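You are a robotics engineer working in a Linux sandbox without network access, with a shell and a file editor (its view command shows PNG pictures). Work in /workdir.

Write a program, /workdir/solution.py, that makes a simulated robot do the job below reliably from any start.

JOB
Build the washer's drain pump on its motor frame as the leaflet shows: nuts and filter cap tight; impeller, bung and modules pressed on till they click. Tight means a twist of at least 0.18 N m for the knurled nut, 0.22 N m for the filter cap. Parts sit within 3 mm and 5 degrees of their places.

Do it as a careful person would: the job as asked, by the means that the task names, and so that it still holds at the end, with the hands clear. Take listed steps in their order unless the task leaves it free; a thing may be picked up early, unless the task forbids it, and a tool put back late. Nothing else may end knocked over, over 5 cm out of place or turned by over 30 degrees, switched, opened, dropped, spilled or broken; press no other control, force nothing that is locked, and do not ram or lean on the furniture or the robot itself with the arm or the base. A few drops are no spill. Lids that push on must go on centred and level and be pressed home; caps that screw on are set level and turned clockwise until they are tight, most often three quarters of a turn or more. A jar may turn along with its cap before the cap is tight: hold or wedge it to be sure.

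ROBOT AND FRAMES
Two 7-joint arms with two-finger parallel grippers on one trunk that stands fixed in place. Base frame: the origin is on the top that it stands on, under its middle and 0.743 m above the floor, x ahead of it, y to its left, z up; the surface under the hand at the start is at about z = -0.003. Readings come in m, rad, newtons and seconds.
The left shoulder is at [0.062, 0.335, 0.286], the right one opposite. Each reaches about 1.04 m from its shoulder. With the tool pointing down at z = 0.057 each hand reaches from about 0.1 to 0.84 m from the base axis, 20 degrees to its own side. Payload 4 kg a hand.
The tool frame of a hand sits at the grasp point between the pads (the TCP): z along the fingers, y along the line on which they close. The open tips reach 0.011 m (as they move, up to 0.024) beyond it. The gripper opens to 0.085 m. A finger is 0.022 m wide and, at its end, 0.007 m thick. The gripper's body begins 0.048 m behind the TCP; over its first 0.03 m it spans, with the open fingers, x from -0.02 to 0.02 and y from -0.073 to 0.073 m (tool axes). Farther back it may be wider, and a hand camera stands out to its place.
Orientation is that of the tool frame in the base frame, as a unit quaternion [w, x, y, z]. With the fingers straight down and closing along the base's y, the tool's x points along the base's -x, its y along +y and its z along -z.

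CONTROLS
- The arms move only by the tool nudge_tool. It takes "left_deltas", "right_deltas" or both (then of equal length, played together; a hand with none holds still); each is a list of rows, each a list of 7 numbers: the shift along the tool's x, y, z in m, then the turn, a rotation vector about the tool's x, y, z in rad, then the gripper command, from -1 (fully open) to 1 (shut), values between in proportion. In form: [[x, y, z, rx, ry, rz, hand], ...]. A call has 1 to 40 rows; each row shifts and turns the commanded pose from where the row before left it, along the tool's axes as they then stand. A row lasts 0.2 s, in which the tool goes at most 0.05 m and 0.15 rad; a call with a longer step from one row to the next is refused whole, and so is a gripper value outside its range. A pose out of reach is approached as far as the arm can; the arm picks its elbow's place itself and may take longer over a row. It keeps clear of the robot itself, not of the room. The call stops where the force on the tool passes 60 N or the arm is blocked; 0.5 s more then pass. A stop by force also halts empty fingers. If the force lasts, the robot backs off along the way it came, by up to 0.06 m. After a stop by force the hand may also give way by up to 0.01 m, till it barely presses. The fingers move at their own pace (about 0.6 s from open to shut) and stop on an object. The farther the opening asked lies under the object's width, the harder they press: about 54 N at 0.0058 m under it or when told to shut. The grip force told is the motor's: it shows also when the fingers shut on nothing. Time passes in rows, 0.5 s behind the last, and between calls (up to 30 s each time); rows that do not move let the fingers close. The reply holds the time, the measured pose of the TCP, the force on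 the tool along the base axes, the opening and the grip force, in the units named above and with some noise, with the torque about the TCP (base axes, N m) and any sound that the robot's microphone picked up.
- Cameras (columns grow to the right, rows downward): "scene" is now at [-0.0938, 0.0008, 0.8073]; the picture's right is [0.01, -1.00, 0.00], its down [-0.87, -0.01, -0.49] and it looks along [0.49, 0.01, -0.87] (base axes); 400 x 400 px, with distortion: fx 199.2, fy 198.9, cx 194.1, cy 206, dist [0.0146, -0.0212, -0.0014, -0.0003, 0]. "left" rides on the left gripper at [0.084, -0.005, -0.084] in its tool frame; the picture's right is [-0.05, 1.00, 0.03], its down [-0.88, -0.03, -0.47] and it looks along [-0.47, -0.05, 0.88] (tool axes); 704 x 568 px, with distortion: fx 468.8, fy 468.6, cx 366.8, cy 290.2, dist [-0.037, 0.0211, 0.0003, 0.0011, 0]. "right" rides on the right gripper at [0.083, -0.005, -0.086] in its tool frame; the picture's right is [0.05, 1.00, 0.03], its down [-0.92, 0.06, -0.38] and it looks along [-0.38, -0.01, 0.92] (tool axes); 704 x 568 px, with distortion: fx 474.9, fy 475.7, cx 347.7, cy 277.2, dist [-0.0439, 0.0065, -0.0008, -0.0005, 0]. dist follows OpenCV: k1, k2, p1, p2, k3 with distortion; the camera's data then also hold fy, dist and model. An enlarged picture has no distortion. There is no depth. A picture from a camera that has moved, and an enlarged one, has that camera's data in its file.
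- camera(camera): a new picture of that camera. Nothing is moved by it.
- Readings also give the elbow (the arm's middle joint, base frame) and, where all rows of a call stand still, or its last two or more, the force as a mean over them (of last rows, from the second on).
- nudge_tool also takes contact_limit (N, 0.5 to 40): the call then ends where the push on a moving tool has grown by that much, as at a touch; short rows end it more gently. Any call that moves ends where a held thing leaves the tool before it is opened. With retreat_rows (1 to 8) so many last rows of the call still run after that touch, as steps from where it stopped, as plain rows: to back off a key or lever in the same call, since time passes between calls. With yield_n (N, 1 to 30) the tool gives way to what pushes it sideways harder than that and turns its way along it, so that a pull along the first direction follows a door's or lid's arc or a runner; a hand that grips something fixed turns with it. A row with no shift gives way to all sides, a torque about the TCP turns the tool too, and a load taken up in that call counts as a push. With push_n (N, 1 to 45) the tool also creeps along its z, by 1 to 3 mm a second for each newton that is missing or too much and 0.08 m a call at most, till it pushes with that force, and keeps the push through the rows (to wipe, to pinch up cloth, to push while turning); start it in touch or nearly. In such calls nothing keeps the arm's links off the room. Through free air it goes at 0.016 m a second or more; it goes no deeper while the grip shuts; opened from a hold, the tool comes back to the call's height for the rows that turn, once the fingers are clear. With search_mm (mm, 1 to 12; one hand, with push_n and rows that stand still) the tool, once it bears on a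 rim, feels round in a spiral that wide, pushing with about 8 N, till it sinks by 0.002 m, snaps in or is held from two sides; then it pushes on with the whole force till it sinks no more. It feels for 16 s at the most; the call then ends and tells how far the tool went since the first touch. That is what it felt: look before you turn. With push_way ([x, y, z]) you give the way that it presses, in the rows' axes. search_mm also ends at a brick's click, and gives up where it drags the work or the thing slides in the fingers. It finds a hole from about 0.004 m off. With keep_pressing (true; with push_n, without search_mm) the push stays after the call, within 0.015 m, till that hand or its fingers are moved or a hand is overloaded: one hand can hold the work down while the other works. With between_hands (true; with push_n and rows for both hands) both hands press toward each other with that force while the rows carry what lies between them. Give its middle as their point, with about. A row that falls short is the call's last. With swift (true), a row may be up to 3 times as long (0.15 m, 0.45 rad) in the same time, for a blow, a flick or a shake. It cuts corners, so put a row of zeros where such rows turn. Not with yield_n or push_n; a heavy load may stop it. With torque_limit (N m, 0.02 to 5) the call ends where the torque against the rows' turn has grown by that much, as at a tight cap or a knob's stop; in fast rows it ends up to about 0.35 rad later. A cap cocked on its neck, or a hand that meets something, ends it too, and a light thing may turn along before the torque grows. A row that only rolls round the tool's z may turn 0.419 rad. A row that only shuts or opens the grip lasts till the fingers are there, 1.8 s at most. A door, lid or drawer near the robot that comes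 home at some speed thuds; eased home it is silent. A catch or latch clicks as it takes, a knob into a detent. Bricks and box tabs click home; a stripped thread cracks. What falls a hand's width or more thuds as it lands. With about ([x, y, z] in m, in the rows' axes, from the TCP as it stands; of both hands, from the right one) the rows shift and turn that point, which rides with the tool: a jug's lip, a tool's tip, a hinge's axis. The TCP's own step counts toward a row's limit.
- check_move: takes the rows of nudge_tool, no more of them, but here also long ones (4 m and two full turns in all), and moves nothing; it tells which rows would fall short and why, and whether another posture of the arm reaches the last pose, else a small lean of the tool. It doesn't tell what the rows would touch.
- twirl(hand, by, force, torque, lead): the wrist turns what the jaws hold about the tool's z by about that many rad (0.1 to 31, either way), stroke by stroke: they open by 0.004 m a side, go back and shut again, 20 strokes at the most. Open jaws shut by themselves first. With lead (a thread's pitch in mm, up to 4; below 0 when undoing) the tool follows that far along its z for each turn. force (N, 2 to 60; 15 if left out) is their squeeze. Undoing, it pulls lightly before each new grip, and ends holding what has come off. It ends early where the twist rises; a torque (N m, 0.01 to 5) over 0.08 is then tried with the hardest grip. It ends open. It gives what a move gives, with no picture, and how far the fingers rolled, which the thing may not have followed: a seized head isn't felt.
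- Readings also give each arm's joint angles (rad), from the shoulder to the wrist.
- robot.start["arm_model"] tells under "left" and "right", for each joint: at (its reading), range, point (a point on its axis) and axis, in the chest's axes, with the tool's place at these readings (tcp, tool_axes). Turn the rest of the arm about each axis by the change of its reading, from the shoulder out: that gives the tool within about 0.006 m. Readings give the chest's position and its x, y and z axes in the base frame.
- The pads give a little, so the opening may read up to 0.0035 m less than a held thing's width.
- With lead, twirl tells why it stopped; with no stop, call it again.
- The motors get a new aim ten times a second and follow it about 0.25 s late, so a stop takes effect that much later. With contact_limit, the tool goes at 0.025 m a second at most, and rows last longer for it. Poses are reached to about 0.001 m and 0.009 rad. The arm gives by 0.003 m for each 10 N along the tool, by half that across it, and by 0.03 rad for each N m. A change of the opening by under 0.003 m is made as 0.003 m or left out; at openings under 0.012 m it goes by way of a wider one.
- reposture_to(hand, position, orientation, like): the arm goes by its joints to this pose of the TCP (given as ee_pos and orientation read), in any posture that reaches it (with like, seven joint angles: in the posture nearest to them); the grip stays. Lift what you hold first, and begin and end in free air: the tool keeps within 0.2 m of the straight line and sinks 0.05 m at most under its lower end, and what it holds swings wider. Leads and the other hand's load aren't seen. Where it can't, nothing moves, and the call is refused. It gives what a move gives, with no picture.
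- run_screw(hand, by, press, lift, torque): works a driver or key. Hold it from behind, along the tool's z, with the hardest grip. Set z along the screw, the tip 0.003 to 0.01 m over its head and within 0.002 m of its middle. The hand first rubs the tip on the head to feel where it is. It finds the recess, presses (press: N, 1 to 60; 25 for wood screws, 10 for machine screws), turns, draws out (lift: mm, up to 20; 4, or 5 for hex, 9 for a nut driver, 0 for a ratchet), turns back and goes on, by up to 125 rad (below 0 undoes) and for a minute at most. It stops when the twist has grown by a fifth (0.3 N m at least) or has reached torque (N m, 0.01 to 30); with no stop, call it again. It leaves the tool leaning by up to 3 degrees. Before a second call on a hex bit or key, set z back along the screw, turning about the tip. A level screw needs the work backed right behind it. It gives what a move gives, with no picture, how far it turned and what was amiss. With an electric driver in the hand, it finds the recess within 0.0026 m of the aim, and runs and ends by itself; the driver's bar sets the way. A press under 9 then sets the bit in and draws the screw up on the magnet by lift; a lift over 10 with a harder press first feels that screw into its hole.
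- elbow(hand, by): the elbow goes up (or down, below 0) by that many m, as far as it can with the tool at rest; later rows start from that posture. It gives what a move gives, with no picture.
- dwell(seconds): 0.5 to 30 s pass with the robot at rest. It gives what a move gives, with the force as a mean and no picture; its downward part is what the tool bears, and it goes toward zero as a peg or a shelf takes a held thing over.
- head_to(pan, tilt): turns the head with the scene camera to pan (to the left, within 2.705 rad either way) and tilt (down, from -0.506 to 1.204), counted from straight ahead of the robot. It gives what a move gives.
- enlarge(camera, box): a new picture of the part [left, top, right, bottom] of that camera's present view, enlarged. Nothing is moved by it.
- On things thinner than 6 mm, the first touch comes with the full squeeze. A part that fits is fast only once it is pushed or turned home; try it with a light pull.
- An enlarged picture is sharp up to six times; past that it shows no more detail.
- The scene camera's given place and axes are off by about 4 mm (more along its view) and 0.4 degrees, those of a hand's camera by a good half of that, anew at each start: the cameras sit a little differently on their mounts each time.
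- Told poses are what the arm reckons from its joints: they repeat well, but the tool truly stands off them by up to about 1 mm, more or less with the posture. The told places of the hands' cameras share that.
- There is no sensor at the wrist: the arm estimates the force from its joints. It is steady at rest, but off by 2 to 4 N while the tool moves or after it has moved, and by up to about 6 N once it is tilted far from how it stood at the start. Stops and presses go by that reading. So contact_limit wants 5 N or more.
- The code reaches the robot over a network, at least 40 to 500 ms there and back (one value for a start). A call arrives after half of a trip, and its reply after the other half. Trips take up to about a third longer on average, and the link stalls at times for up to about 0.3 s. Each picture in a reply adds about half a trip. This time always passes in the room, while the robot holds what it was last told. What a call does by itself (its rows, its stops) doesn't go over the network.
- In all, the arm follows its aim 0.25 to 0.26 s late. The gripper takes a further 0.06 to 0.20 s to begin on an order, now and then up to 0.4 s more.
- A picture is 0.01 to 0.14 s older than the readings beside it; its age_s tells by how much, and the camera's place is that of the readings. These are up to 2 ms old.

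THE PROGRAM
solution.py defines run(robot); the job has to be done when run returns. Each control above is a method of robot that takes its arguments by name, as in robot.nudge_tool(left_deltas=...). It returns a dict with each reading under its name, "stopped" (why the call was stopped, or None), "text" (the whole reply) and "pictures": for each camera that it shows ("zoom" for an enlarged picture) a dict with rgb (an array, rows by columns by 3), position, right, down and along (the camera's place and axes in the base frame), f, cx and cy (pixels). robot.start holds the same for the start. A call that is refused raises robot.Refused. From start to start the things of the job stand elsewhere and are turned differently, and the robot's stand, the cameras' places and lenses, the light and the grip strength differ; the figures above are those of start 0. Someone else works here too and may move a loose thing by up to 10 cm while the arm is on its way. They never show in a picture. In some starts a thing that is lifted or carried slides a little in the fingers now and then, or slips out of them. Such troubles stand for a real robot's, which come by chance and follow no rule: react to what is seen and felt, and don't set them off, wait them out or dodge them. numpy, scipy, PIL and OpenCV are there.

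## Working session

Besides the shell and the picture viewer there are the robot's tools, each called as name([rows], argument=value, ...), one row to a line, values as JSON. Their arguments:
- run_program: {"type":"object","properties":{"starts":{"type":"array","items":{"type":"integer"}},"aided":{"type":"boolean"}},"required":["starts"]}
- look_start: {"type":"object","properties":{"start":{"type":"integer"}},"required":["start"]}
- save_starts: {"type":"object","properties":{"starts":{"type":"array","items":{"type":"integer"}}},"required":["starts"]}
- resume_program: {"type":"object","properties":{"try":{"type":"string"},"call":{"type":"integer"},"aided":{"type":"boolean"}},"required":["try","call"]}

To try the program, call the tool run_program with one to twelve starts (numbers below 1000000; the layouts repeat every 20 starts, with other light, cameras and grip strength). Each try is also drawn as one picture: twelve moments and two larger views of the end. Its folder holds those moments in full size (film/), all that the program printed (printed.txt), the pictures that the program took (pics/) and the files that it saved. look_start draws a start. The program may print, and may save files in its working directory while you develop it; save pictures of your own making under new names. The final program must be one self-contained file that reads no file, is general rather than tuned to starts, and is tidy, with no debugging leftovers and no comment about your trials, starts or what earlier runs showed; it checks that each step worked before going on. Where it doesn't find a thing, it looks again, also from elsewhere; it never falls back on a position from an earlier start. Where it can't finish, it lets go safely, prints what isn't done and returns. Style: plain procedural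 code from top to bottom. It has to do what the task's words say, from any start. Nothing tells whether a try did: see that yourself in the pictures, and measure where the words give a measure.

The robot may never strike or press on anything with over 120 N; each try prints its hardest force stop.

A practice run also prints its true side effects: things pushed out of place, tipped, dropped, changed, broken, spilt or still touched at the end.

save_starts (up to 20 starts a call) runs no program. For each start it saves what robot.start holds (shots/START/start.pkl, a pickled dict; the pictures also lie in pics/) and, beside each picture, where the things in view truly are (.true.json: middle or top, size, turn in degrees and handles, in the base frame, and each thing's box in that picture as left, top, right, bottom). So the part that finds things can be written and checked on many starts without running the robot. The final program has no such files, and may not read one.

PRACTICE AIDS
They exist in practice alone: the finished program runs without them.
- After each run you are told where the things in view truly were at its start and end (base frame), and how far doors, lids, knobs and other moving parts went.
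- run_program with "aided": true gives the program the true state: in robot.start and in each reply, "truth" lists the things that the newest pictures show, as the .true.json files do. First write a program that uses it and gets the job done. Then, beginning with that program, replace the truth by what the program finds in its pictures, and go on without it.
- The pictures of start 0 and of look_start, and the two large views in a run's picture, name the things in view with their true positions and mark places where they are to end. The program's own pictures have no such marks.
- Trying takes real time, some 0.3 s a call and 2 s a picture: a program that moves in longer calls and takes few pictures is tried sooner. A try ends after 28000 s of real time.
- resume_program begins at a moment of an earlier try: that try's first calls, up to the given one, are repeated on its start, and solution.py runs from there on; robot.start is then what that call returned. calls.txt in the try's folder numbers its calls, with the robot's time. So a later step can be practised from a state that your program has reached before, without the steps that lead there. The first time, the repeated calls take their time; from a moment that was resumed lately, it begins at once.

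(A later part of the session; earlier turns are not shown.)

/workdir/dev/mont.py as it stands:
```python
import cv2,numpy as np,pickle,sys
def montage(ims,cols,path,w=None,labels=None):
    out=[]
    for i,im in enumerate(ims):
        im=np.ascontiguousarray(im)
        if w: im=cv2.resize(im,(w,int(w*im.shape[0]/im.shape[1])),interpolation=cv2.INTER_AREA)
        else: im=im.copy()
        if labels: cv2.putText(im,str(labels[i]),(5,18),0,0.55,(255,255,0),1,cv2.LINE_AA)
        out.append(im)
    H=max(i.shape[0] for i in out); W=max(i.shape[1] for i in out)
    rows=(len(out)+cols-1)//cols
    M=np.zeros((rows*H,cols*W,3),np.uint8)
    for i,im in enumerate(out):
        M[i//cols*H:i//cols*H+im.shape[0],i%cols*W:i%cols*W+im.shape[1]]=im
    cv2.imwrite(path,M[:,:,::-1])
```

```bash
cd /workdir; cat > dev/tri.py <<'EOF'
import pickle,numpy as np
from scipy.optimize import least_squares
from scipy.spatial.transform import Rotation as Rot
np.set_printoptions(precision=2,suppress=True,linewidth=200)
S=pickle.load(open('runs/005_start0/shots.pkl','rb'))
def V(tag): return [s for s in S if s['tag']==tag]
obs={}
def add(v,off,k,d):
    for n,(x,y) in d.items(): obs.setdefault(n,[]).append((v,703-(x-off[0])*k,569-(y-off[1])*k))
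F=V('frame')
add(F[0],(0,0),1,dict(bBL=(107,198),bBR=(632,172),bFR=(694,492),bFL=(88,541),cBL=(167,240),cBR=(587,218),cFR=(614,380),cFL=(164,411),pin=(390,305),sL=(153,298),sR=(657,268),wBL=(127,218),wBR=(615,192),wFR=(666,467),wFL=(115,508),pL=(299,306),pR=(487,295),kL=(276,494),kR=(523,476),redBL=(239,458),redBR=(317,455),redFR=(319,521),redFL=(239,525)))
add(F[1],(704,0),1,dict(bBL=(918,143),bFL=(716,354),cBL=(932,177),cBR=(1313,356),cFR=(1252,515),cFL=(839,280),pin=(1070,289),sL=(882,86),sR=(1311,274),wBL=(921,160),wBR=(1366,372),wFL=(750,341),pL=(991,230),pR=(1155,307),kL=(869,385),kR=(1097,531),spL=(903,181),spR=(1273,365),redBL=(863,360),redBR=(926,394),redFR=(888,443),redFL=(824,407)))
add(F[3],(704,570),1,dict(bFR=(942,638),bFL=(1357,838),bBL=(1233,1113),bBR=(757,792),cFR=(930,685),cFL=(1262,858),cBL=(1188,988),cBR=(833,772),pin=(1038,781),sR=(876,584),sL=(1238,754),spR=(893,680),spL=(1213,850),pR=(970,721),pL=(1112,796),kR=(1034,673),kL=(1202,753),wFR=(943,651),wFL=(1328,842),wBL=(1220,1072),wBR=(786,788)))
add(F[2],(0,570),1,dict(wFL=(313,668),wBL=(507,755),pin=(299,832),sL=(403,590),spL=(396,685),pL=(345,747),pR=(242,875),kL=(245,718),kR=(102,865)))
P=V('plate'); k=704/600
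add(P[0],(0,0),k,dict(Pa=(83,108),Pb=(547,199),Pc=(535,387),Pd=(27,282),Ph1=(88,194),Ph2=(509,279),Pc0=(295,239),Pcol=(296,236)))
add(P[1],(600,0),k,dict(Pa=(752,79),Pb=(1166,284),Pc=(1101,472),Pd=(646,204),Ph1=(725,142),Ph2=(1098,341),Pc0=(896,242),Pcol=(894,229)))
add(P[2],(1200,0),k,dict(Pa=(1710,160),Pd=(1586,79),Pc=(1219,348),Ph1=(1626,121),Ph2=(1309,380),Pc0=(1492,244),Pcol=(1493,225)))
add(P[3],(0,485),k,dict(Pb=(89,632),Pc=(215,558),Pd=(560,849),Ph2=(172,597),Ph1=(464,873),Pc0=(293,726),Pcol=(293,705)))
H=V('housing')
add(H[0],(600,485),k,dict(Htop=(897,715),Hh1=(769,597),Hh2=(1031,884),Hnip=(785,829),He1=(1080,888),He2=(1035,936),He3=(726,594),He4=(771,559),Hb1=(753,830),Hb2=(787,867),Hledge=(894,725)))
add(H[1],(1200,485),k,dict(Htop=(1495,669),Hnip=(1349,747),Hb1=(1331,746),Hb2=(1329,793)))
add(H[2],(0,970),k,dict(Htop=(292,1153),Hh1=(479,1226),Hh2=(91,1275),He1=(56,1246),He2=(52,1312),He3=(503,1198),He4=(523,1249),Hout=(320,1381)))
add(H[3],(600,970),k,dict(Htop=(894,1151),Hnip=(1033,1196),Hb1=(1057,1231),Hb2=(1050,1191)))
def cam(v,x):
    R=np.array([v['right'],v['down'],v['along']]).T
    return v['position']+R@x[:3],R@Rot.from_rotvec(x[3:6]).as_matrix()
def tri(o,x):
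    A=np.zeros((3,3));b=np.zeros(3);L=[]
    for v,u,w in o:
        c,R=cam(v,x); d=R@[(u-v['cx'])/v['f'],(w-v['cy'])/v['f'],1]; d/=np.linalg.norm(d); M=np.eye(3)-np.outer(d,d); A+=M;b+=M@c;L.append((M,c))
    p=np.linalg.solve(A,b); return p,np.concatenate([M@(p-c) for M,c in L])
r=least_squares(lambda x:np.r_[np.concatenate([tri(o,x)[1] for o in obs.values()])/0.0004,x[:3]/0.002,x[3:]/0.004],np.zeros(6),loss='soft_l1')
print(r.x*1000)
pts={n:tri(o,r.x)[0]*1000 for n,o in obs.items()}
def show(names,o,xd):
    xd=xd.copy(); xd[2]=0; xd/=np.linalg.norm(xd); R=np.array([xd,np.cross([0,0,1],xd),[0,0,1]]); o=o.copy(); o[2]=-3
    print('origin',o,np.degrees(np.arctan2(xd[1],xd[0])))
    print('; '.join(f"{n} {R@(pts[n]-o)} {abs(tri(obs[n],r.x)[1]).max()*1000:.1f}" for n in names))
show([n for n in pts if n[0] not in 'PH'],pts['pin'],pts['sR']-pts['sL'])
show([n for n in pts if n[0]=='P'],pts['Pc0'],pts['Ph2']-pts['Ph1'])
show([n for n in pts if n[0]=='H'],pts['Htop'],pts['Hh2']-pts['Hh1'])
EOF
python3 dev/tri.py
```

```text
Traceback (most recent call last):
  File "/workdir/dev/tri.py", line 33, in <module>
    r=least_squares(lambda x:np.r_[np.concatenate([tri(o,x)[1] for o in obs.values()])/0.0004,x[:3]/0.002,x[3:]/0.004],np.zeros(6),loss='soft_l1')
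  File "/workdir/dev/tri.py", line 33, in <lambda>
    r=least_squares(lambda x:np.r_[np.concatenate([tri(o,x)[1] for o in obs.values()])/0.0004,x[:3]/0.002,x[3:]/0.004],np.zeros(6),loss='soft_l1')
                                                   ~~~^^^^^
  File "/workdir/dev/tri.py", line 32, in tri
    p=np.linalg.solve(A,b); return p,np.concatenate([M@(p-c) for M,c in L])
numpy.linalg.LinAlgError: Singular matrix
```

```bash
cd /workdir; sed -i 's/^def cam(v,x):/obs={n:o for n,o in obs.items() if len(o)>1}\ndef cam(v,x):/' dev/tri.py; python3 dev/tri.py 2>&1 | tail -8
```

```text
[-1.78 -0.76  2.31  0.14  0.65  3.09]
origin [484.53 -43.61  -3.  ] -89.00995168289569
bBL [-101.95   48.     10.2 ] 0.4; bBR [102.68  47.45  10.98] 0.2; bFR [102.43 -65.96   9.41] 0.2; bFL [-102.48  -66.3     9.02] 0.4; cBL [-76.48  27.96  23.12] 0.9; cBR [76.56 28.56 22.85] 0.6; cFR [ 75.45 -27.81  24.26] 0.7; cFL [-76.62 -27.93  23.3 ] 0.3; pin [ 0.    0.   41.36] 0.5; sL [-65.27  -0.15 100.15] 0.2; sR [ 65.11  -0.15 100.45] 0.2; wBL [-94.06  40.02  10.78] 0.2; wBR [94.2  39.73 11.27] 0.2; wFR [ 93.73 -57.18  11.8 ] 0.1; wFL [-94.01 -57.16  11.07] 0.2; pL [-29.45  -0.35  54.35] 0.7; pR [29.03 -0.06 55.24] 0.4; kL [-39.79 -54.11  29.43] 0.4; kR [ 39.51 -54.52  28.87] 0.3; redBL [-52.68 -44.49  16.74] 0.3; redBR [-26.34 -44.74  20.64] 0.0; redFR [-26.4  -63.48  22.84] 0.2; redFL [-52.44 -63.66  18.38] 0.0; spL [-65.5    0.25  55.13] 0.2; spR [65.47  0.08 55.21] 0.1
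origin [254.75 309.32  -3.  ] -103.36982385861063
Pa [-77.88  28.24   8.21] 0.1; Pb [77.98 28.27  7.44] 0.5; Pc [ 77.78 -28.2    8.07] 0.2; Pd [-78.1  -28.44   7.49] 0.2; Ph1 [-65.44  -0.04  15.49] 0.3; Ph2 [65.15 -0.04 15.61] 0.4; Pc0 [0.   0.   7.76] 0.2; Pcol [ 0.03 -0.13 18.62] 0.3
origin [341.46 -29.44  -3.  ] -139.0052049396269
Htop [ 0.    0.   58.71] 0.9; Hh1 [-65.74   0.36   5.9 ] 0.2; Hh2 [65.01  0.36  5.77] 0.2; Hnip [ -0.4  -44.38  29.36] 0.2; He1 [69.56  6.82 35.9 ] 0.0; He2 [ 84.91  -7.43 -30.54] 0.6; He3 [-78.1  -10.21   4.4 ] 0.1; He4 [-77.36  10.49   5.16] 0.2; Hb1 [ -7.77 -51.79  19.55] 0.7; Hb2 [  7.58 -52.44  18.9 ] 0.9
```

```bash
cd /workdir; mkdir -p src; cat > src/10_geom.py <<'EOF'
import cv2
import numpy as np
from scipy import ndimage
from scipy.optimize import least_squares
from scipy.spatial.transform import Rotation

MM = 0.001
X, Y, Z = np.eye(3)
HANDS = ("left", "right")


# ---------------------------------------------------------------- poses (4 x 4 matrices)

def turn(vector):
    return cv2.Rodrigues(np.asarray(vector, float))[0]


def turn_vector(matrix):
    return Rotation.from_matrix(matrix[:3, :3]).as_rotvec()


def pose(place=(0, 0, 0), axes=np.eye(3)):
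    result = np.eye(4)
    result[:3, :3], result[:3, 3] = axes, place
    return result


def spin(vector):
    return pose(axes=turn(vector))


def inverse(a):
    return pose(-a[:3, :3].T @ a[:3, 3], a[:3, :3].T)


def apply(a, points):
    return points @ a[:3, :3].T + a[:3, 3]


def raised(a, height):
    return pose(height * Z) @ a


def yaw_of(a):
    return np.arctan2(a[1, 0], a[0, 0])


def wrap(angle, period=2 * np.pi):
    return (angle + period / 2) % period - period / 2


def length(vectors):
    return np.linalg.norm(vectors, axis=-1)


def unit(vectors):
    return vectors / (length(vectors)[..., None] + 1e-12)


def gap(a, b):
    """Distance and angle between two poses."""
    return length(a[:3, 3] - b[:3, 3]), length(turn_vector(inverse(a) @ b))


# ---------------------------------------------------------------- shapes
# A shape is a list of convex solids. Each has corner points, bounding planes, the planes of
# its bore (if any) and rims: closed runs of points that show as edges from one side.

def circle(radius, height, count=40):
    angles = np.arange(count) * 2 * np.pi / count
    return np.c_[radius * np.cos(angles), radius * np.sin(angles), np.full(count, float(height))]


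def oblong(half_x, half_y, height):
    return np.array([[half_x, half_y, height], [-half_x, half_y, height],
                     [-half_x, -half_y, height], [half_x, -half_y, height]], float)


def walls(outline):
    normals = unit(np.cross(np.roll(outline, -1, 0) - outline, Z))
    return np.c_[normals, -(normals * outline).sum(1)]


def solid(points, outline, low, high, bore, rims, at):
    planes = np.vstack([walls(outline), [0, 0, 1, -high], [0, 0, -1, low]])
    body = dict(points=np.vstack(points), planes=planes, rims=rims,
                bore=np.zeros((0, 4)) if bore is None else walls(bore))
    return placed([body], pose((*at, 0)))


def disc(radius, low, high, bevel=0.0, bore=0.0, bore_bevel=0.0, at=(0, 0)):
    points = [circle(radius - bevel, low), circle(radius, low + bevel),
              circle(radius, high - bevel), circle(radius - bevel, high)]
    rims = []
    for height, side in ((high, 1), (low, -1)):
        rims.append((circle(radius - bevel, height), side * Z))
        if bevel:
            rims.append((circle(radius, height - side * bevel), side * Z))
        if bore:
            rims.append((circle(bore + bore_bevel, height), side * Z))
        if bore_bevel:
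            rims.append((circle(bore, height - side * bore_bevel), side * Z))
    return solid(points, circle(radius - bevel / 2, 0, 20), low, high,
                 circle(1.02 * bore + bore_bevel, 0, 20) if bore else None, rims, at)


def block(size_x, size_y, low, high, rounding=0.0, hole=(0, 0), at=(0, 0)):
    half_x, half_y = size_x / 2 - rounding, size_y / 2 - rounding
    core = np.vstack([oblong(half_x, half_y, low + rounding), oblong(half_x, half_y, high - rounding)])
    ball = np.vstack([circle(np.cos(a), np.sin(a), 12) for a in np.radians(range(-90, 91, 30))])
    points = (core[:, None] + rounding * ball).reshape(-1, 3) if rounding else core
    edge = 0.7 * rounding
    rims = []
    for height, side in ((high, 1), (low, -1)):
        if rounding < 0.7:
            rims.append((oblong(half_x + edge, half_y + edge, height - side * (rounding - edge)), side * Z))
        if hole[0]:
            rims.append((oblong(hole[0] / 2, hole[1] / 2, height), side * Z))
    return solid([points], oblong(half_x + edge, half_y + edge, 0), low + rounding - edge,
                 high - rounding + edge, oblong(hole[0] / 2, hole[1] / 2, 0) if hole[0] else None, rims, at)


def placed(shape, a, scale=1.0):
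    def moved(planes):
        normals = planes[:, :3] @ a[:3, :3].T
        return np.c_[normals, scale * planes[:, 3] - normals @ a[:3, 3]]
    return [dict(body, points=apply(a, scale * body["points"]), planes=moved(body["planes"]),
                 bore=moved(body["bore"]),
                 rims=[(apply(a, scale * rim), a[:3, :3] @ side) for rim, side in body["rims"]])
            for body in shape]


def pair(shape):
    """The shape and its mirror image across the plane x = 0."""
    return shape + placed(shape, pose(axes=np.diag([-1, 1, 1])))


def corners(shape):
    return np.vstack([body["points"] for body in shape])


def hidden(points, eye, shape, owner=None):
    """Which points the solids hide from the eye; owner names a solid that a point ignores."""
    result = np.zeros(len(points), bool)
    rays = unit(eye - points)
    for index, body in enumerate(shape):
        middle = body["points"].mean(0)
        reach = length(body["points"] - middle).max()
        near = ~result & (length(np.cross(middle - points, rays)) < reach)
        near = np.flatnonzero(near if owner is None else near & (owner != index))
        normals, offsets = body["planes"][:, :3], body["planes"][:, 3] + 0.08 * MM
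        slope = rays[near] @ normals.T + 1e-12
        crossing = -(points[near] @ normals.T + offsets) / slope
        enters = np.where(slope < 0, crossing, 0).max(1, initial=0)
        leaves = np.where(slope > 0, crossing, 1).min(1, initial=1)
        blocked = leaves > enters
        if len(body["bore"]):
            ends = points[near] + np.array([enters, leaves])[..., None] * rays[near]
            blocked &= (ends @ body["bore"][:, :3].T + body["bore"][:, 3]).max((0, 2), initial=0) > 0.08 * MM
        result[near] = blocked
    return result


EOF
cat > src/30_fit.py <<'EOF'
# ---------------------------------------------------------------- fitting shapes to pictures
# A view holds an undistorted picture, its lens (f, centre) and the camera's pose (eye).

def tones(rgb):
    """Log brightness and two log colour ratios; shade changes only the first of them."""
    red, green, blue = np.moveaxis(np.log(np.asarray(rgb, np.float32) + 20), -1, 0)
    return np.stack([(red + green + blue) / 3, red - green, (red + green) / 2 - blue], -1)


def project(view, points):
    local = apply(inverse(view["eye"]), points)
    return view["centre"] + view["f"] * local[..., :2] / np.maximum(local[..., 2:], 0.01)


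def on_level(view, pixels, height):
    """Where the rays through these pixels meet a level plane."""
    flat = (np.asarray(pixels, float) - view["centre"]) / view["f"]
    rays = flat @ view["eye"][:3, :2].T + view["eye"][:3, 2]
    return view["eye"][:3, 3] + rays * (height - view["eye"][2, 3]) / np.minimum(rays[..., 2:], -0.05)


def in_picture(view, pixels, margin=2):
    return ((pixels >= margin) & (pixels < np.array(view["rgb"].shape[1::-1]) - 1 - margin)).all(-1)


def sample(image, pixels):
    return cv2.remap(image, np.asarray(pixels, np.float32), None, cv2.INTER_LINEAR,
                     borderMode=cv2.BORDER_REPLICATE)


def edges_of(view, shape, covers, spacing):
    """Visible points along a shape's edges, their normals in the picture, and which lie on outlines."""
    eye = view["eye"][:3, 3]
    points, normals, owner = [], [], []
    for index, body in enumerate(shape):
        hull = cv2.convexHull(project(view, body["points"]).astype(np.float32), returnPoints=False)
        runs = [(body["points"][hull[:, 0]], index)]
        runs += [(rim, -1) for rim, side in body["rims"] if side @ unit(eye - rim.mean(0)) > 0.2]
        for run_points, whose in runs:
            closed = np.vstack([run_points, run_points[:1]])
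            steps = np.diff(project(view, closed), axis=0)
            way = np.r_[0, np.cumsum(length(steps))]
            count = int(np.clip(way[-1] * length(closed[0] - eye) / view["f"] / spacing, 8, 400))
            stops = np.interp((np.arange(count) + 0.5) / count * way[-1], way, np.arange(len(way)))
            first = np.minimum(stops.astype(int), len(steps) - 1)
            points.append(closed[first] + (stops - first)[:, None] * (closed[first + 1] - closed[first]))
            normals.append(unit(steps[first][:, ::-1] * [1, -1]))
            owner.append(np.full(count, whose))
    points, normals, owner = np.vstack(points), np.vstack(normals), np.concatenate(owner)
    seen = in_picture(view, project(view, points))
    seen[seen] = ~hidden(points[seen], eye, shape + covers + view["fingers"], owner[seen])
    return points[seen], normals[seen], owner[seen] >= 0


def nearest_edges(view, pixels, normals, reach):
    """Offsets along the normals to the likeliest edges in the picture, and their strengths (0 to 1)."""
    stride = max(1.0, reach / 6)
    offsets = np.arange(-int(2 * reach / stride) - 3, int(2 * reach / stride) + 4) * stride
    line = pixels[:, None] + offsets[:, None] * normals[:, None]
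    sideways = (normals[:, ::-1] * [1, -1])[:, None] * stride
    profile = np.mean([sample(view["tones"], line + k * sideways) for k in (-2.4, -1.2, 0, 1.2, 2.4)], 0)
    slope = length((profile[:, 2:] - profile[:, :-2]) * [1, 1.3, 1.3])
    before, middle, after = slope[:, :-2], slope[:, 1:-1], slope[:, 2:]
    strength = middle ** 2 / (middle ** 2 + 0.05 ** 2)
    merit = strength * middle ** 0.3 * np.exp(-0.5 * (offsets[2:-2] / reach) ** 2)
    merit *= (middle >= before) & (middle > after)
    best = np.arange(len(pixels)), merit.argmax(1)
    shift = 0.5 * (after - before)[best] / np.maximum((2 * middle - before - after)[best], 1e-6)
    return offsets[2:-2][best[1]] + stride * np.clip(shift, -0.5, 0.5), strength[best] * (merit[best] > 0)


def fit(views, shape, start, play, covers=(), reach=2 * MM, axes=np.eye(3)):
    """Refine a shape's pose on the edges in the views. play gives how far it may be off: shifts
    along and turns about the given axes. Returns the pose and the share of its outline that was met."""
    result = start.copy()
    middle = (corners(shape).min(0) + corners(shape).max(0)) / 2
    spacing = max(0.6 * MM, length(corners(shape) - middle).max() / 55)
    play = np.maximum(play, 1e-7)
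    both = np.kron(np.eye(2), axes)
    reaches = [r for r in reach * 0.7 ** np.arange(12) if r > 0.2 * MM] + [0.18 * MM] * 2
    support = 0.0
    for reach in reaches:
        centre = apply(result, middle)
        rows = []
        for view in views:
            points, normals, outline = edges_of(view, placed(shape, result), list(covers), spacing)
            if len(points) < 8:
                continue
            local = apply(inverse(view["eye"]), points)
            pixel = local[:, 2] / view["f"]
            width = max(reach / pixel.mean(), 1.0)
            offset, strength = nearest_edges(view, project(view, points), normals, width)
            way = np.c_[normals, -(normals * local[:, :2]).sum(1) / local[:, 2]] @ view["eye"][:3, :3].T
            rows.append(np.c_[np.c_[way, np.cross(points - centre, way)] @ both, offset * pixel,
                              width * pixel, strength, outline])
        if not rows:
            return start, 0.0
        rows = np.vstack(rows)
        slopes, (offset, width, strength, outline) = rows[:, :6], rows[:, 6:].T
        drift = np.r_[centre - apply(start, middle), turn_vector(result @ inverse(start))] @ both
        step = np.zeros(6)
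        for tolerance in (1.5, 0.8, 0.5, 0.5):
            agree = strength / (1 + ((offset - slopes @ step) / (tolerance * width)) ** 2) ** 2
            weights = agree * (0.5 + 0.5 * outline) * spacing / (3 * MM) / (0.05 * MM + 0.25 * width) ** 2
            step = np.linalg.solve(slopes.T @ (weights[:, None] * slopes) + np.diag(play ** -2.0),
                                   slopes.T @ (weights * offset) - drift / play ** 2)
        met = np.abs(offset - slopes @ step) < np.maximum(width, 0.3 * MM)
        support = (strength * met * outline).sum() / max(outline.sum(), 8)
        step = both @ step
        result = pose(centre + step[:3], turn(step[3:])) @ pose(-centre) @ result
    return result, support


EOF
cat > dev/dims.py <<'EOF'
import sys,pickle,json,os,re
sys.path.insert(0,'dev')
from mont import montage
exec(open('src/10_geom.py').read()); exec(open('src/30_fit.py').read())
np.set_printoptions(precision=3,suppress=True,linewidth=200)
def mkview(p,x=np.zeros(6)):
    R=np.array([p['right'],p['down'],p['along']]).T; R=Rotation.from_matrix(R).as_matrix()
    return dict(rgb=p['rgb'],tones=cv2.GaussianBlur(tones(p['rgb']),(0,0),0.8),f=p['f'],centre=np.array([p['cx'],p['cy']]),eye=pose(p['position'],R)@pose(x[:3],turn(x[3:])),told=pose(p['position'],R),fingers=[])
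def overlay(v,shape,covers=[],sp=1e-3,gamma=0.7,k=1):
    im=(((v['rgb']/255.)**gamma)*255).astype(np.uint8)
    im=cv2.resize(im,None,fx=k,fy=k,interpolation=cv2.INTER_CUBIC)
    pts,n,o=edges_of(v,shape,list(covers),sp)
    for p,oo in zip(project(v,pts),o):
        p=(p+0.5)*k-0.5
        cv2.circle(im,(int(p[0]*16),int(p[1]*16)),12,(0,255,0) if oo else (255,0,255),-1,cv2.LINE_AA,4)
    return im
SPEC=dict(
frame=("block(bx,by,0,bz,1.0,at=(0,bo))+block(cx,cy,bz,cz,0.5)+pair(disc(wr,bz,wz,at=(wx,wy1))+disc(wr,bz,wz,at=(wx,wy2))+block(p,p,cz-2,pz,1.2,at=(px,0))+disc(spr,cz,spz,at=(64,0))+disc(sr,spz-1,sz,0.8,at=(64,0))+block(kx,ky,bz,kz,1.0,at=(ox,oy))+block(lx,ly,kz-1,lz,0.7,at=(ox,oy)))+disc(pr,cz-1,piz,0.8)",
  dict(bx=200,by=112,bz=10,bo=-9,cx=150,cy=56,cz=23,wr=3.5,wz=10.8,wx=92,wy1=39,wy2=-57,p=12,pz=53,px=28.5,spr=6.5,spz=54,sr=3,sz=98,kx=26,ky=20,kz=19,ox=38.6,oy=-53,lx=9,ly=3.5,lz=28,pr=2.8,piz=40),[0.4845,-0.0436],-89.0),
plate=("block(a,b,0,t,hole=(0,0))+disc(cr,t-1,ch,0.4,ci,0.4)+pair(disc(br,t-1,bh,0.4,bi,0.7,at=(bx,0)))+disc(h,t-.2,t+0.1)",dict(a=152.6,b=55.6,t=7,cr=18,ch=20,ci=15.6,br=9.5,bh=15,bi=3.4,bx=64,h=4.4),[0.25475,0.3093],-103.37),
housing=("disc(r,0,h,0.7,ri,rb)+block(ex,ey,0,ez)+pair(disc(hr,ez-.2,ez+0.1,at=(hx,0)))+block(bx,30,bz0,bz,1.0,at=(0,by))+disc(nr,bz-1,nz,0.8,at=(0,ny))+placed(disc(orr,22,ol,0.5,oi,0.5)+disc(cr,c0,c1),pose((0,0,oz),turn(-X*np.pi/2)))",dict(r=23.5,h=60,ri=18.5,rb=0.8,ex=151,ey=21,ez=5,hr=3.5,hx=64,bx=16,bz0=2,bz=19,by=-36.5,nr=3.5,nz=28.5,ny=-43.5,orr=10,ol=51,oi=7,cr=11,c0=44,c1=47,oz=30),[0.3415,-0.0294],-139.0),
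rotor=("disc(r,0,h,b)+disc(r1,h-1,h1,0.6)+disc(r2,h1-1,h2,0.9)",dict(r=11,h=26,b=0.8,r1=4,h1=51,r2=3,h2=61.5),[0.548,0.143],0),
gasket=("disc(r,0,h,b,ri,bi)",dict(r=26.5,h=7,b=0.4,ri=18.6,bi=0.8),[0.351,0.165],0),
buffer=("disc(r,0,h,b,ri,bi)",dict(r=8.8,h=8.7,b=0.4,ri=3.4,bi=0.8),[0.442,0.163],0),
seal=("disc(r,0,h,b,ri,bi)",dict(r=10.6,h=10.8,b=0.4,ri=4.3,bi=0.8),[0.437,-0.479],0),
nut=("disc(r,h0,h,b,ri,bi)",dict(r=12.3,h0=4,h=14.5,b=0.4,ri=3.2,bi=0.8),[0.204,0.179],0),
bung=("disc(r,0,h,b)",dict(r=7.7,h=17.5,b=1.0),[0.376,0.076],0),
filter=("disc(r,0,h,b)",dict(r=18,h=43.3,b=1.0),[0.35,-0.299],0),
coil=("block(a,a,0,t,0.3,(i,i))+block(c,c,t,h-t,0.3,(i,i))+block(a,a,h-t,h,0.3,(i,i))",dict(a=26.2,c=25,t=1.5,h=27,i=14.5),[0.515,-0.181],139),
impeller=("disc(r,0,h,b)+block(l,t,z0,z1,0.5)+block(t,l,z0,z1,0.5)",dict(r=7.2,h=13.5,b=1,l=30,t=2.8,z0=0.5,z1=12),[0.353,-0.165],74),
cap=("disc(r,0,h,b)+block(l,t,h,z1,2.0)",dict(r=28.2,h=27,b=1,l=43,t=12,z1=40),[0.433,-0.202],-67),
red=("block(a,c,0,b,rr)",dict(a=21.3,b=14.5,c=25,rr=1.5),[0.434,-0.27],-12),
blue=("block(a,c,0,b,rr)",dict(a=21.3,b=14.5,c=25,rr=1.5),[0.352,-0.216],132),
)
def build(name,P,s): return placed(eval(SPEC[name][0],globals(),dict(P)),np.eye(4),s*MM)
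def allpts(shape): return np.vstack([np.vstack([b['points']]+[r for r,_ in b['rims']]) for b in shape])
def edge_idx(view,shape,spacing):
    eye=view['eye'][:3,3]; A=allpts(shape); o=0; I=[];N=[];O=[]
    for index,b in enumerate(shape):
        hull=cv2.convexHull(project(view,b['points']).astype(np.float32),returnPoints=False)[:,0]+o; o+=len(b['points'])
        runs=[(hull,index)]
        for rim,side in b['rims']:
            if side@unit(eye-rim.mean(0))>0.2: runs.append((np.arange(len(rim))+o,-1))
            o+=len(rim)
        for idx,w in runs:
            idx=np.r_[idx,idx[0]]; steps=np.diff(project(view,A[idx]),axis=0); way=np.r_[0,np.cumsum(length(steps))]
            count=int(np.clip(way[-1]*length(A[idx[0]]-eye)/view['f']/spacing,12,400))
            st=np.interp((np.arange(count)+.5)/count*way[-1],way,np.arange(len(way))); f=np.minimum(st.astype(int),len(steps)-1)
            I.append(np.c_[idx[f],idx[f+1],st-f]); N.append(unit(steps[f][:,::-1]*[1,-1])); O.append(np.full(count,w))
    I=np.vstack(I);N=np.vstack(N);O=np.concatenate(O); P=at(A,I)
    seen=in_picture(view,project(view,P))&~hidden(P,eye,shape+view['fingers'],O)
    return I[seen],N[seen],O[seen]>=0
def at(A,I): return A[I[:,0].astype(int)]*(1-I[:,2:])+A[I[:,1].astype(int)]*I[:,2:]
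def dimfit(name,views,T,P,s,vt=0.3e-3,vr=1e-4,zs=0.3e-3,reaches=(2,1.5,1,1,0.7,0.7,0.5,0.5,0.35,0.35,0.25,0.25,0.18,0.18,0.15,.15)):
    P=dict(P); K=list(P); P0=dict(P); nv=len(views); Ts=[T.copy() for v in views]; D=np.zeros((nv,6)); G=np.zeros(4)
    for reach in reaches:
        sh=build(name,P,s); A=allpts(sh); dA=[(allpts(build(name,dict(P,**{k:P[k]+1e-3}),s))-A)/1e-3 for k in K]
        n=len(K)+4+6*nv; Js=[];rs=[];ws=[];wd=[]
        for j,v in enumerate(views):
            Tj=pose(G[:3]+D[j,:3]+T[:3,3],turn(D[j,3:]+G[3]*Z)@T[:3,:3]); Ts[j]=Tj
            I,N,O=edge_idx(v,placed(sh,Tj),max(0.4e-3,length(A).max()/120)); pts=apply(Tj,at(A,I))
            local=apply(inverse(v['eye']),pts); pixel=local[:,2]/v['f']; width=max(reach*MM/pixel.mean(),1)
            off,st=nearest_edges(v,project(v,pts),N,width)
            way=np.c_[N,-(N*local[:,:2]).sum(1)/local[:,2]]@v['eye'][:3,:3].T
            J=np.zeros((len(pts),n))
            for i in range(len(K)): J[:,i]=(way*(at(dA[i],I)@Tj[:3,:3].T)).sum(1)
            cr=np.cross(pts-Tj[:3,3],way); o=len(K); J[:,o:o+3]=way; J[:,o+3]=cr[:,2]; o+=4+6*j; J[:,o:o+3]=way; J[:,o+3:o+6]=cr
            Js.append(J); rs.append(off*pixel); ws.append(st*(0.5+0.5*O)); wd.append(width*pixel)
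        J=np.vstack(Js); r=np.concatenate(rs); w0=np.concatenate(ws); wd=np.concatenate(wd)
        sig=np.r_[[0.1 if (P0[k]<1.1 and P0[k]>0 and reach>0.3) else 1.0 for k in K],0.01,0.01,zs,0.1,([vt]*3+[vr]*3)*nv]; cur=np.r_[[P[k]-P0[k] for k in K],G,D.ravel()]
        x=np.zeros(n)
        for tol in (1.5,.8,.5,.5):
            w=w0/(1+((r-J@x)/(tol*wd))**2)**2*0.2/(0.03e-3+0.25*wd)**2
            H=J.T@(w[:,None]*J)+np.diag(sig**-2.); x=np.linalg.solve(H,J.T@(w*r)-cur/sig**2)
        for i,k in enumerate(K): P[k]+=x[i]
        G+=x[len(K):len(K)+4]; D+=x[len(K)+4:].reshape(-1,6)
    sd=np.sqrt(np.diag(np.linalg.inv(H)))
    print(name,' '.join(f'{k}={P[k]:.2f}'+('?' if sd[i]>0.2 else '') for i,k in enumerate(K)),'G',G*1000,'D',abs(D[:,:3]).max()*1000)
    return P,Ts
if __name__=='__main__':
    S=pickle.load(open('runs/005_start0/shots.pkl','rb'))
    xl=np.array([-1.78,-0.76,2.31,0.14,0.65,3.09])*1e-3
    ims=[]
    for name in sys.argv[1:]:
        views=[mkview(p,xl if p['hand']=='left' else np.zeros(6)) for p in S if p['tag']==name]
        T=pose([*SPEC[name][2],-0.0027],turn(Z*np.radians(SPEC[name][3])))
        P,Ts=dimfit(name,views,T,SPEC[name][1],1.022)
        ims+=[overlay(v,placed(build(name,P,1.022),t),sp=2e-3)[::-1,::-1] for v,t in zip(views,Ts)][1::2]
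    montage(ims,2,'tmp/a.png')
EOF
time python3 dev/dims.py frame plate housing
```

```text
frame bx=202.94 by=113.86 bz=9.80 bo=-8.90 cx=151.01 cy=56.13 cz=23.15 wr=3.60 wz=11.17 wx=92.07 wy1=38.72 wy2=-56.34 p=12.99 pz=53.05 px=29.08 spr=6.74 spz=54.71 sr=2.89 sz=99.04 kx=25.20 ky=19.41 kz=19.83 ox=38.74 oy=-53.46 lx=9.10 ly=3.49 lz=29.13 pr=2.78 piz=40.59 G [ 0.234 -0.031 -0.537 -1.764] D 0.43010046697288223
plate a=153.09 b=56.06 t=7.40 cr=18.88 ch=19.87 ci=16.18 br=9.64 bh=15.53 bi=3.45 bx=64.03 h=4.56 G [ 0.008  0.149 -0.177 -0.705] D 0.28368403665022623
housing r=25.19 h=60.04 ri=19.27 rb=1.47 ex=150.73 ey=21.06 ez=5.61 hr=3.58 hx=63.93 bx=17.59 bz0=1.39 bz=18.74 by=-35.80 nr=3.79 nz=28.69 ny=-43.55 orr=10.70 ol=51.89 oi=7.71 cr=11.56 c0=44.37 c1=44.40 oz=29.23 G [ 0.429 -0.127 -0.214  0.617] D 0.32817820370947803
real	0m6.376s
user	0m10.645s
sys	0m0.282s
```

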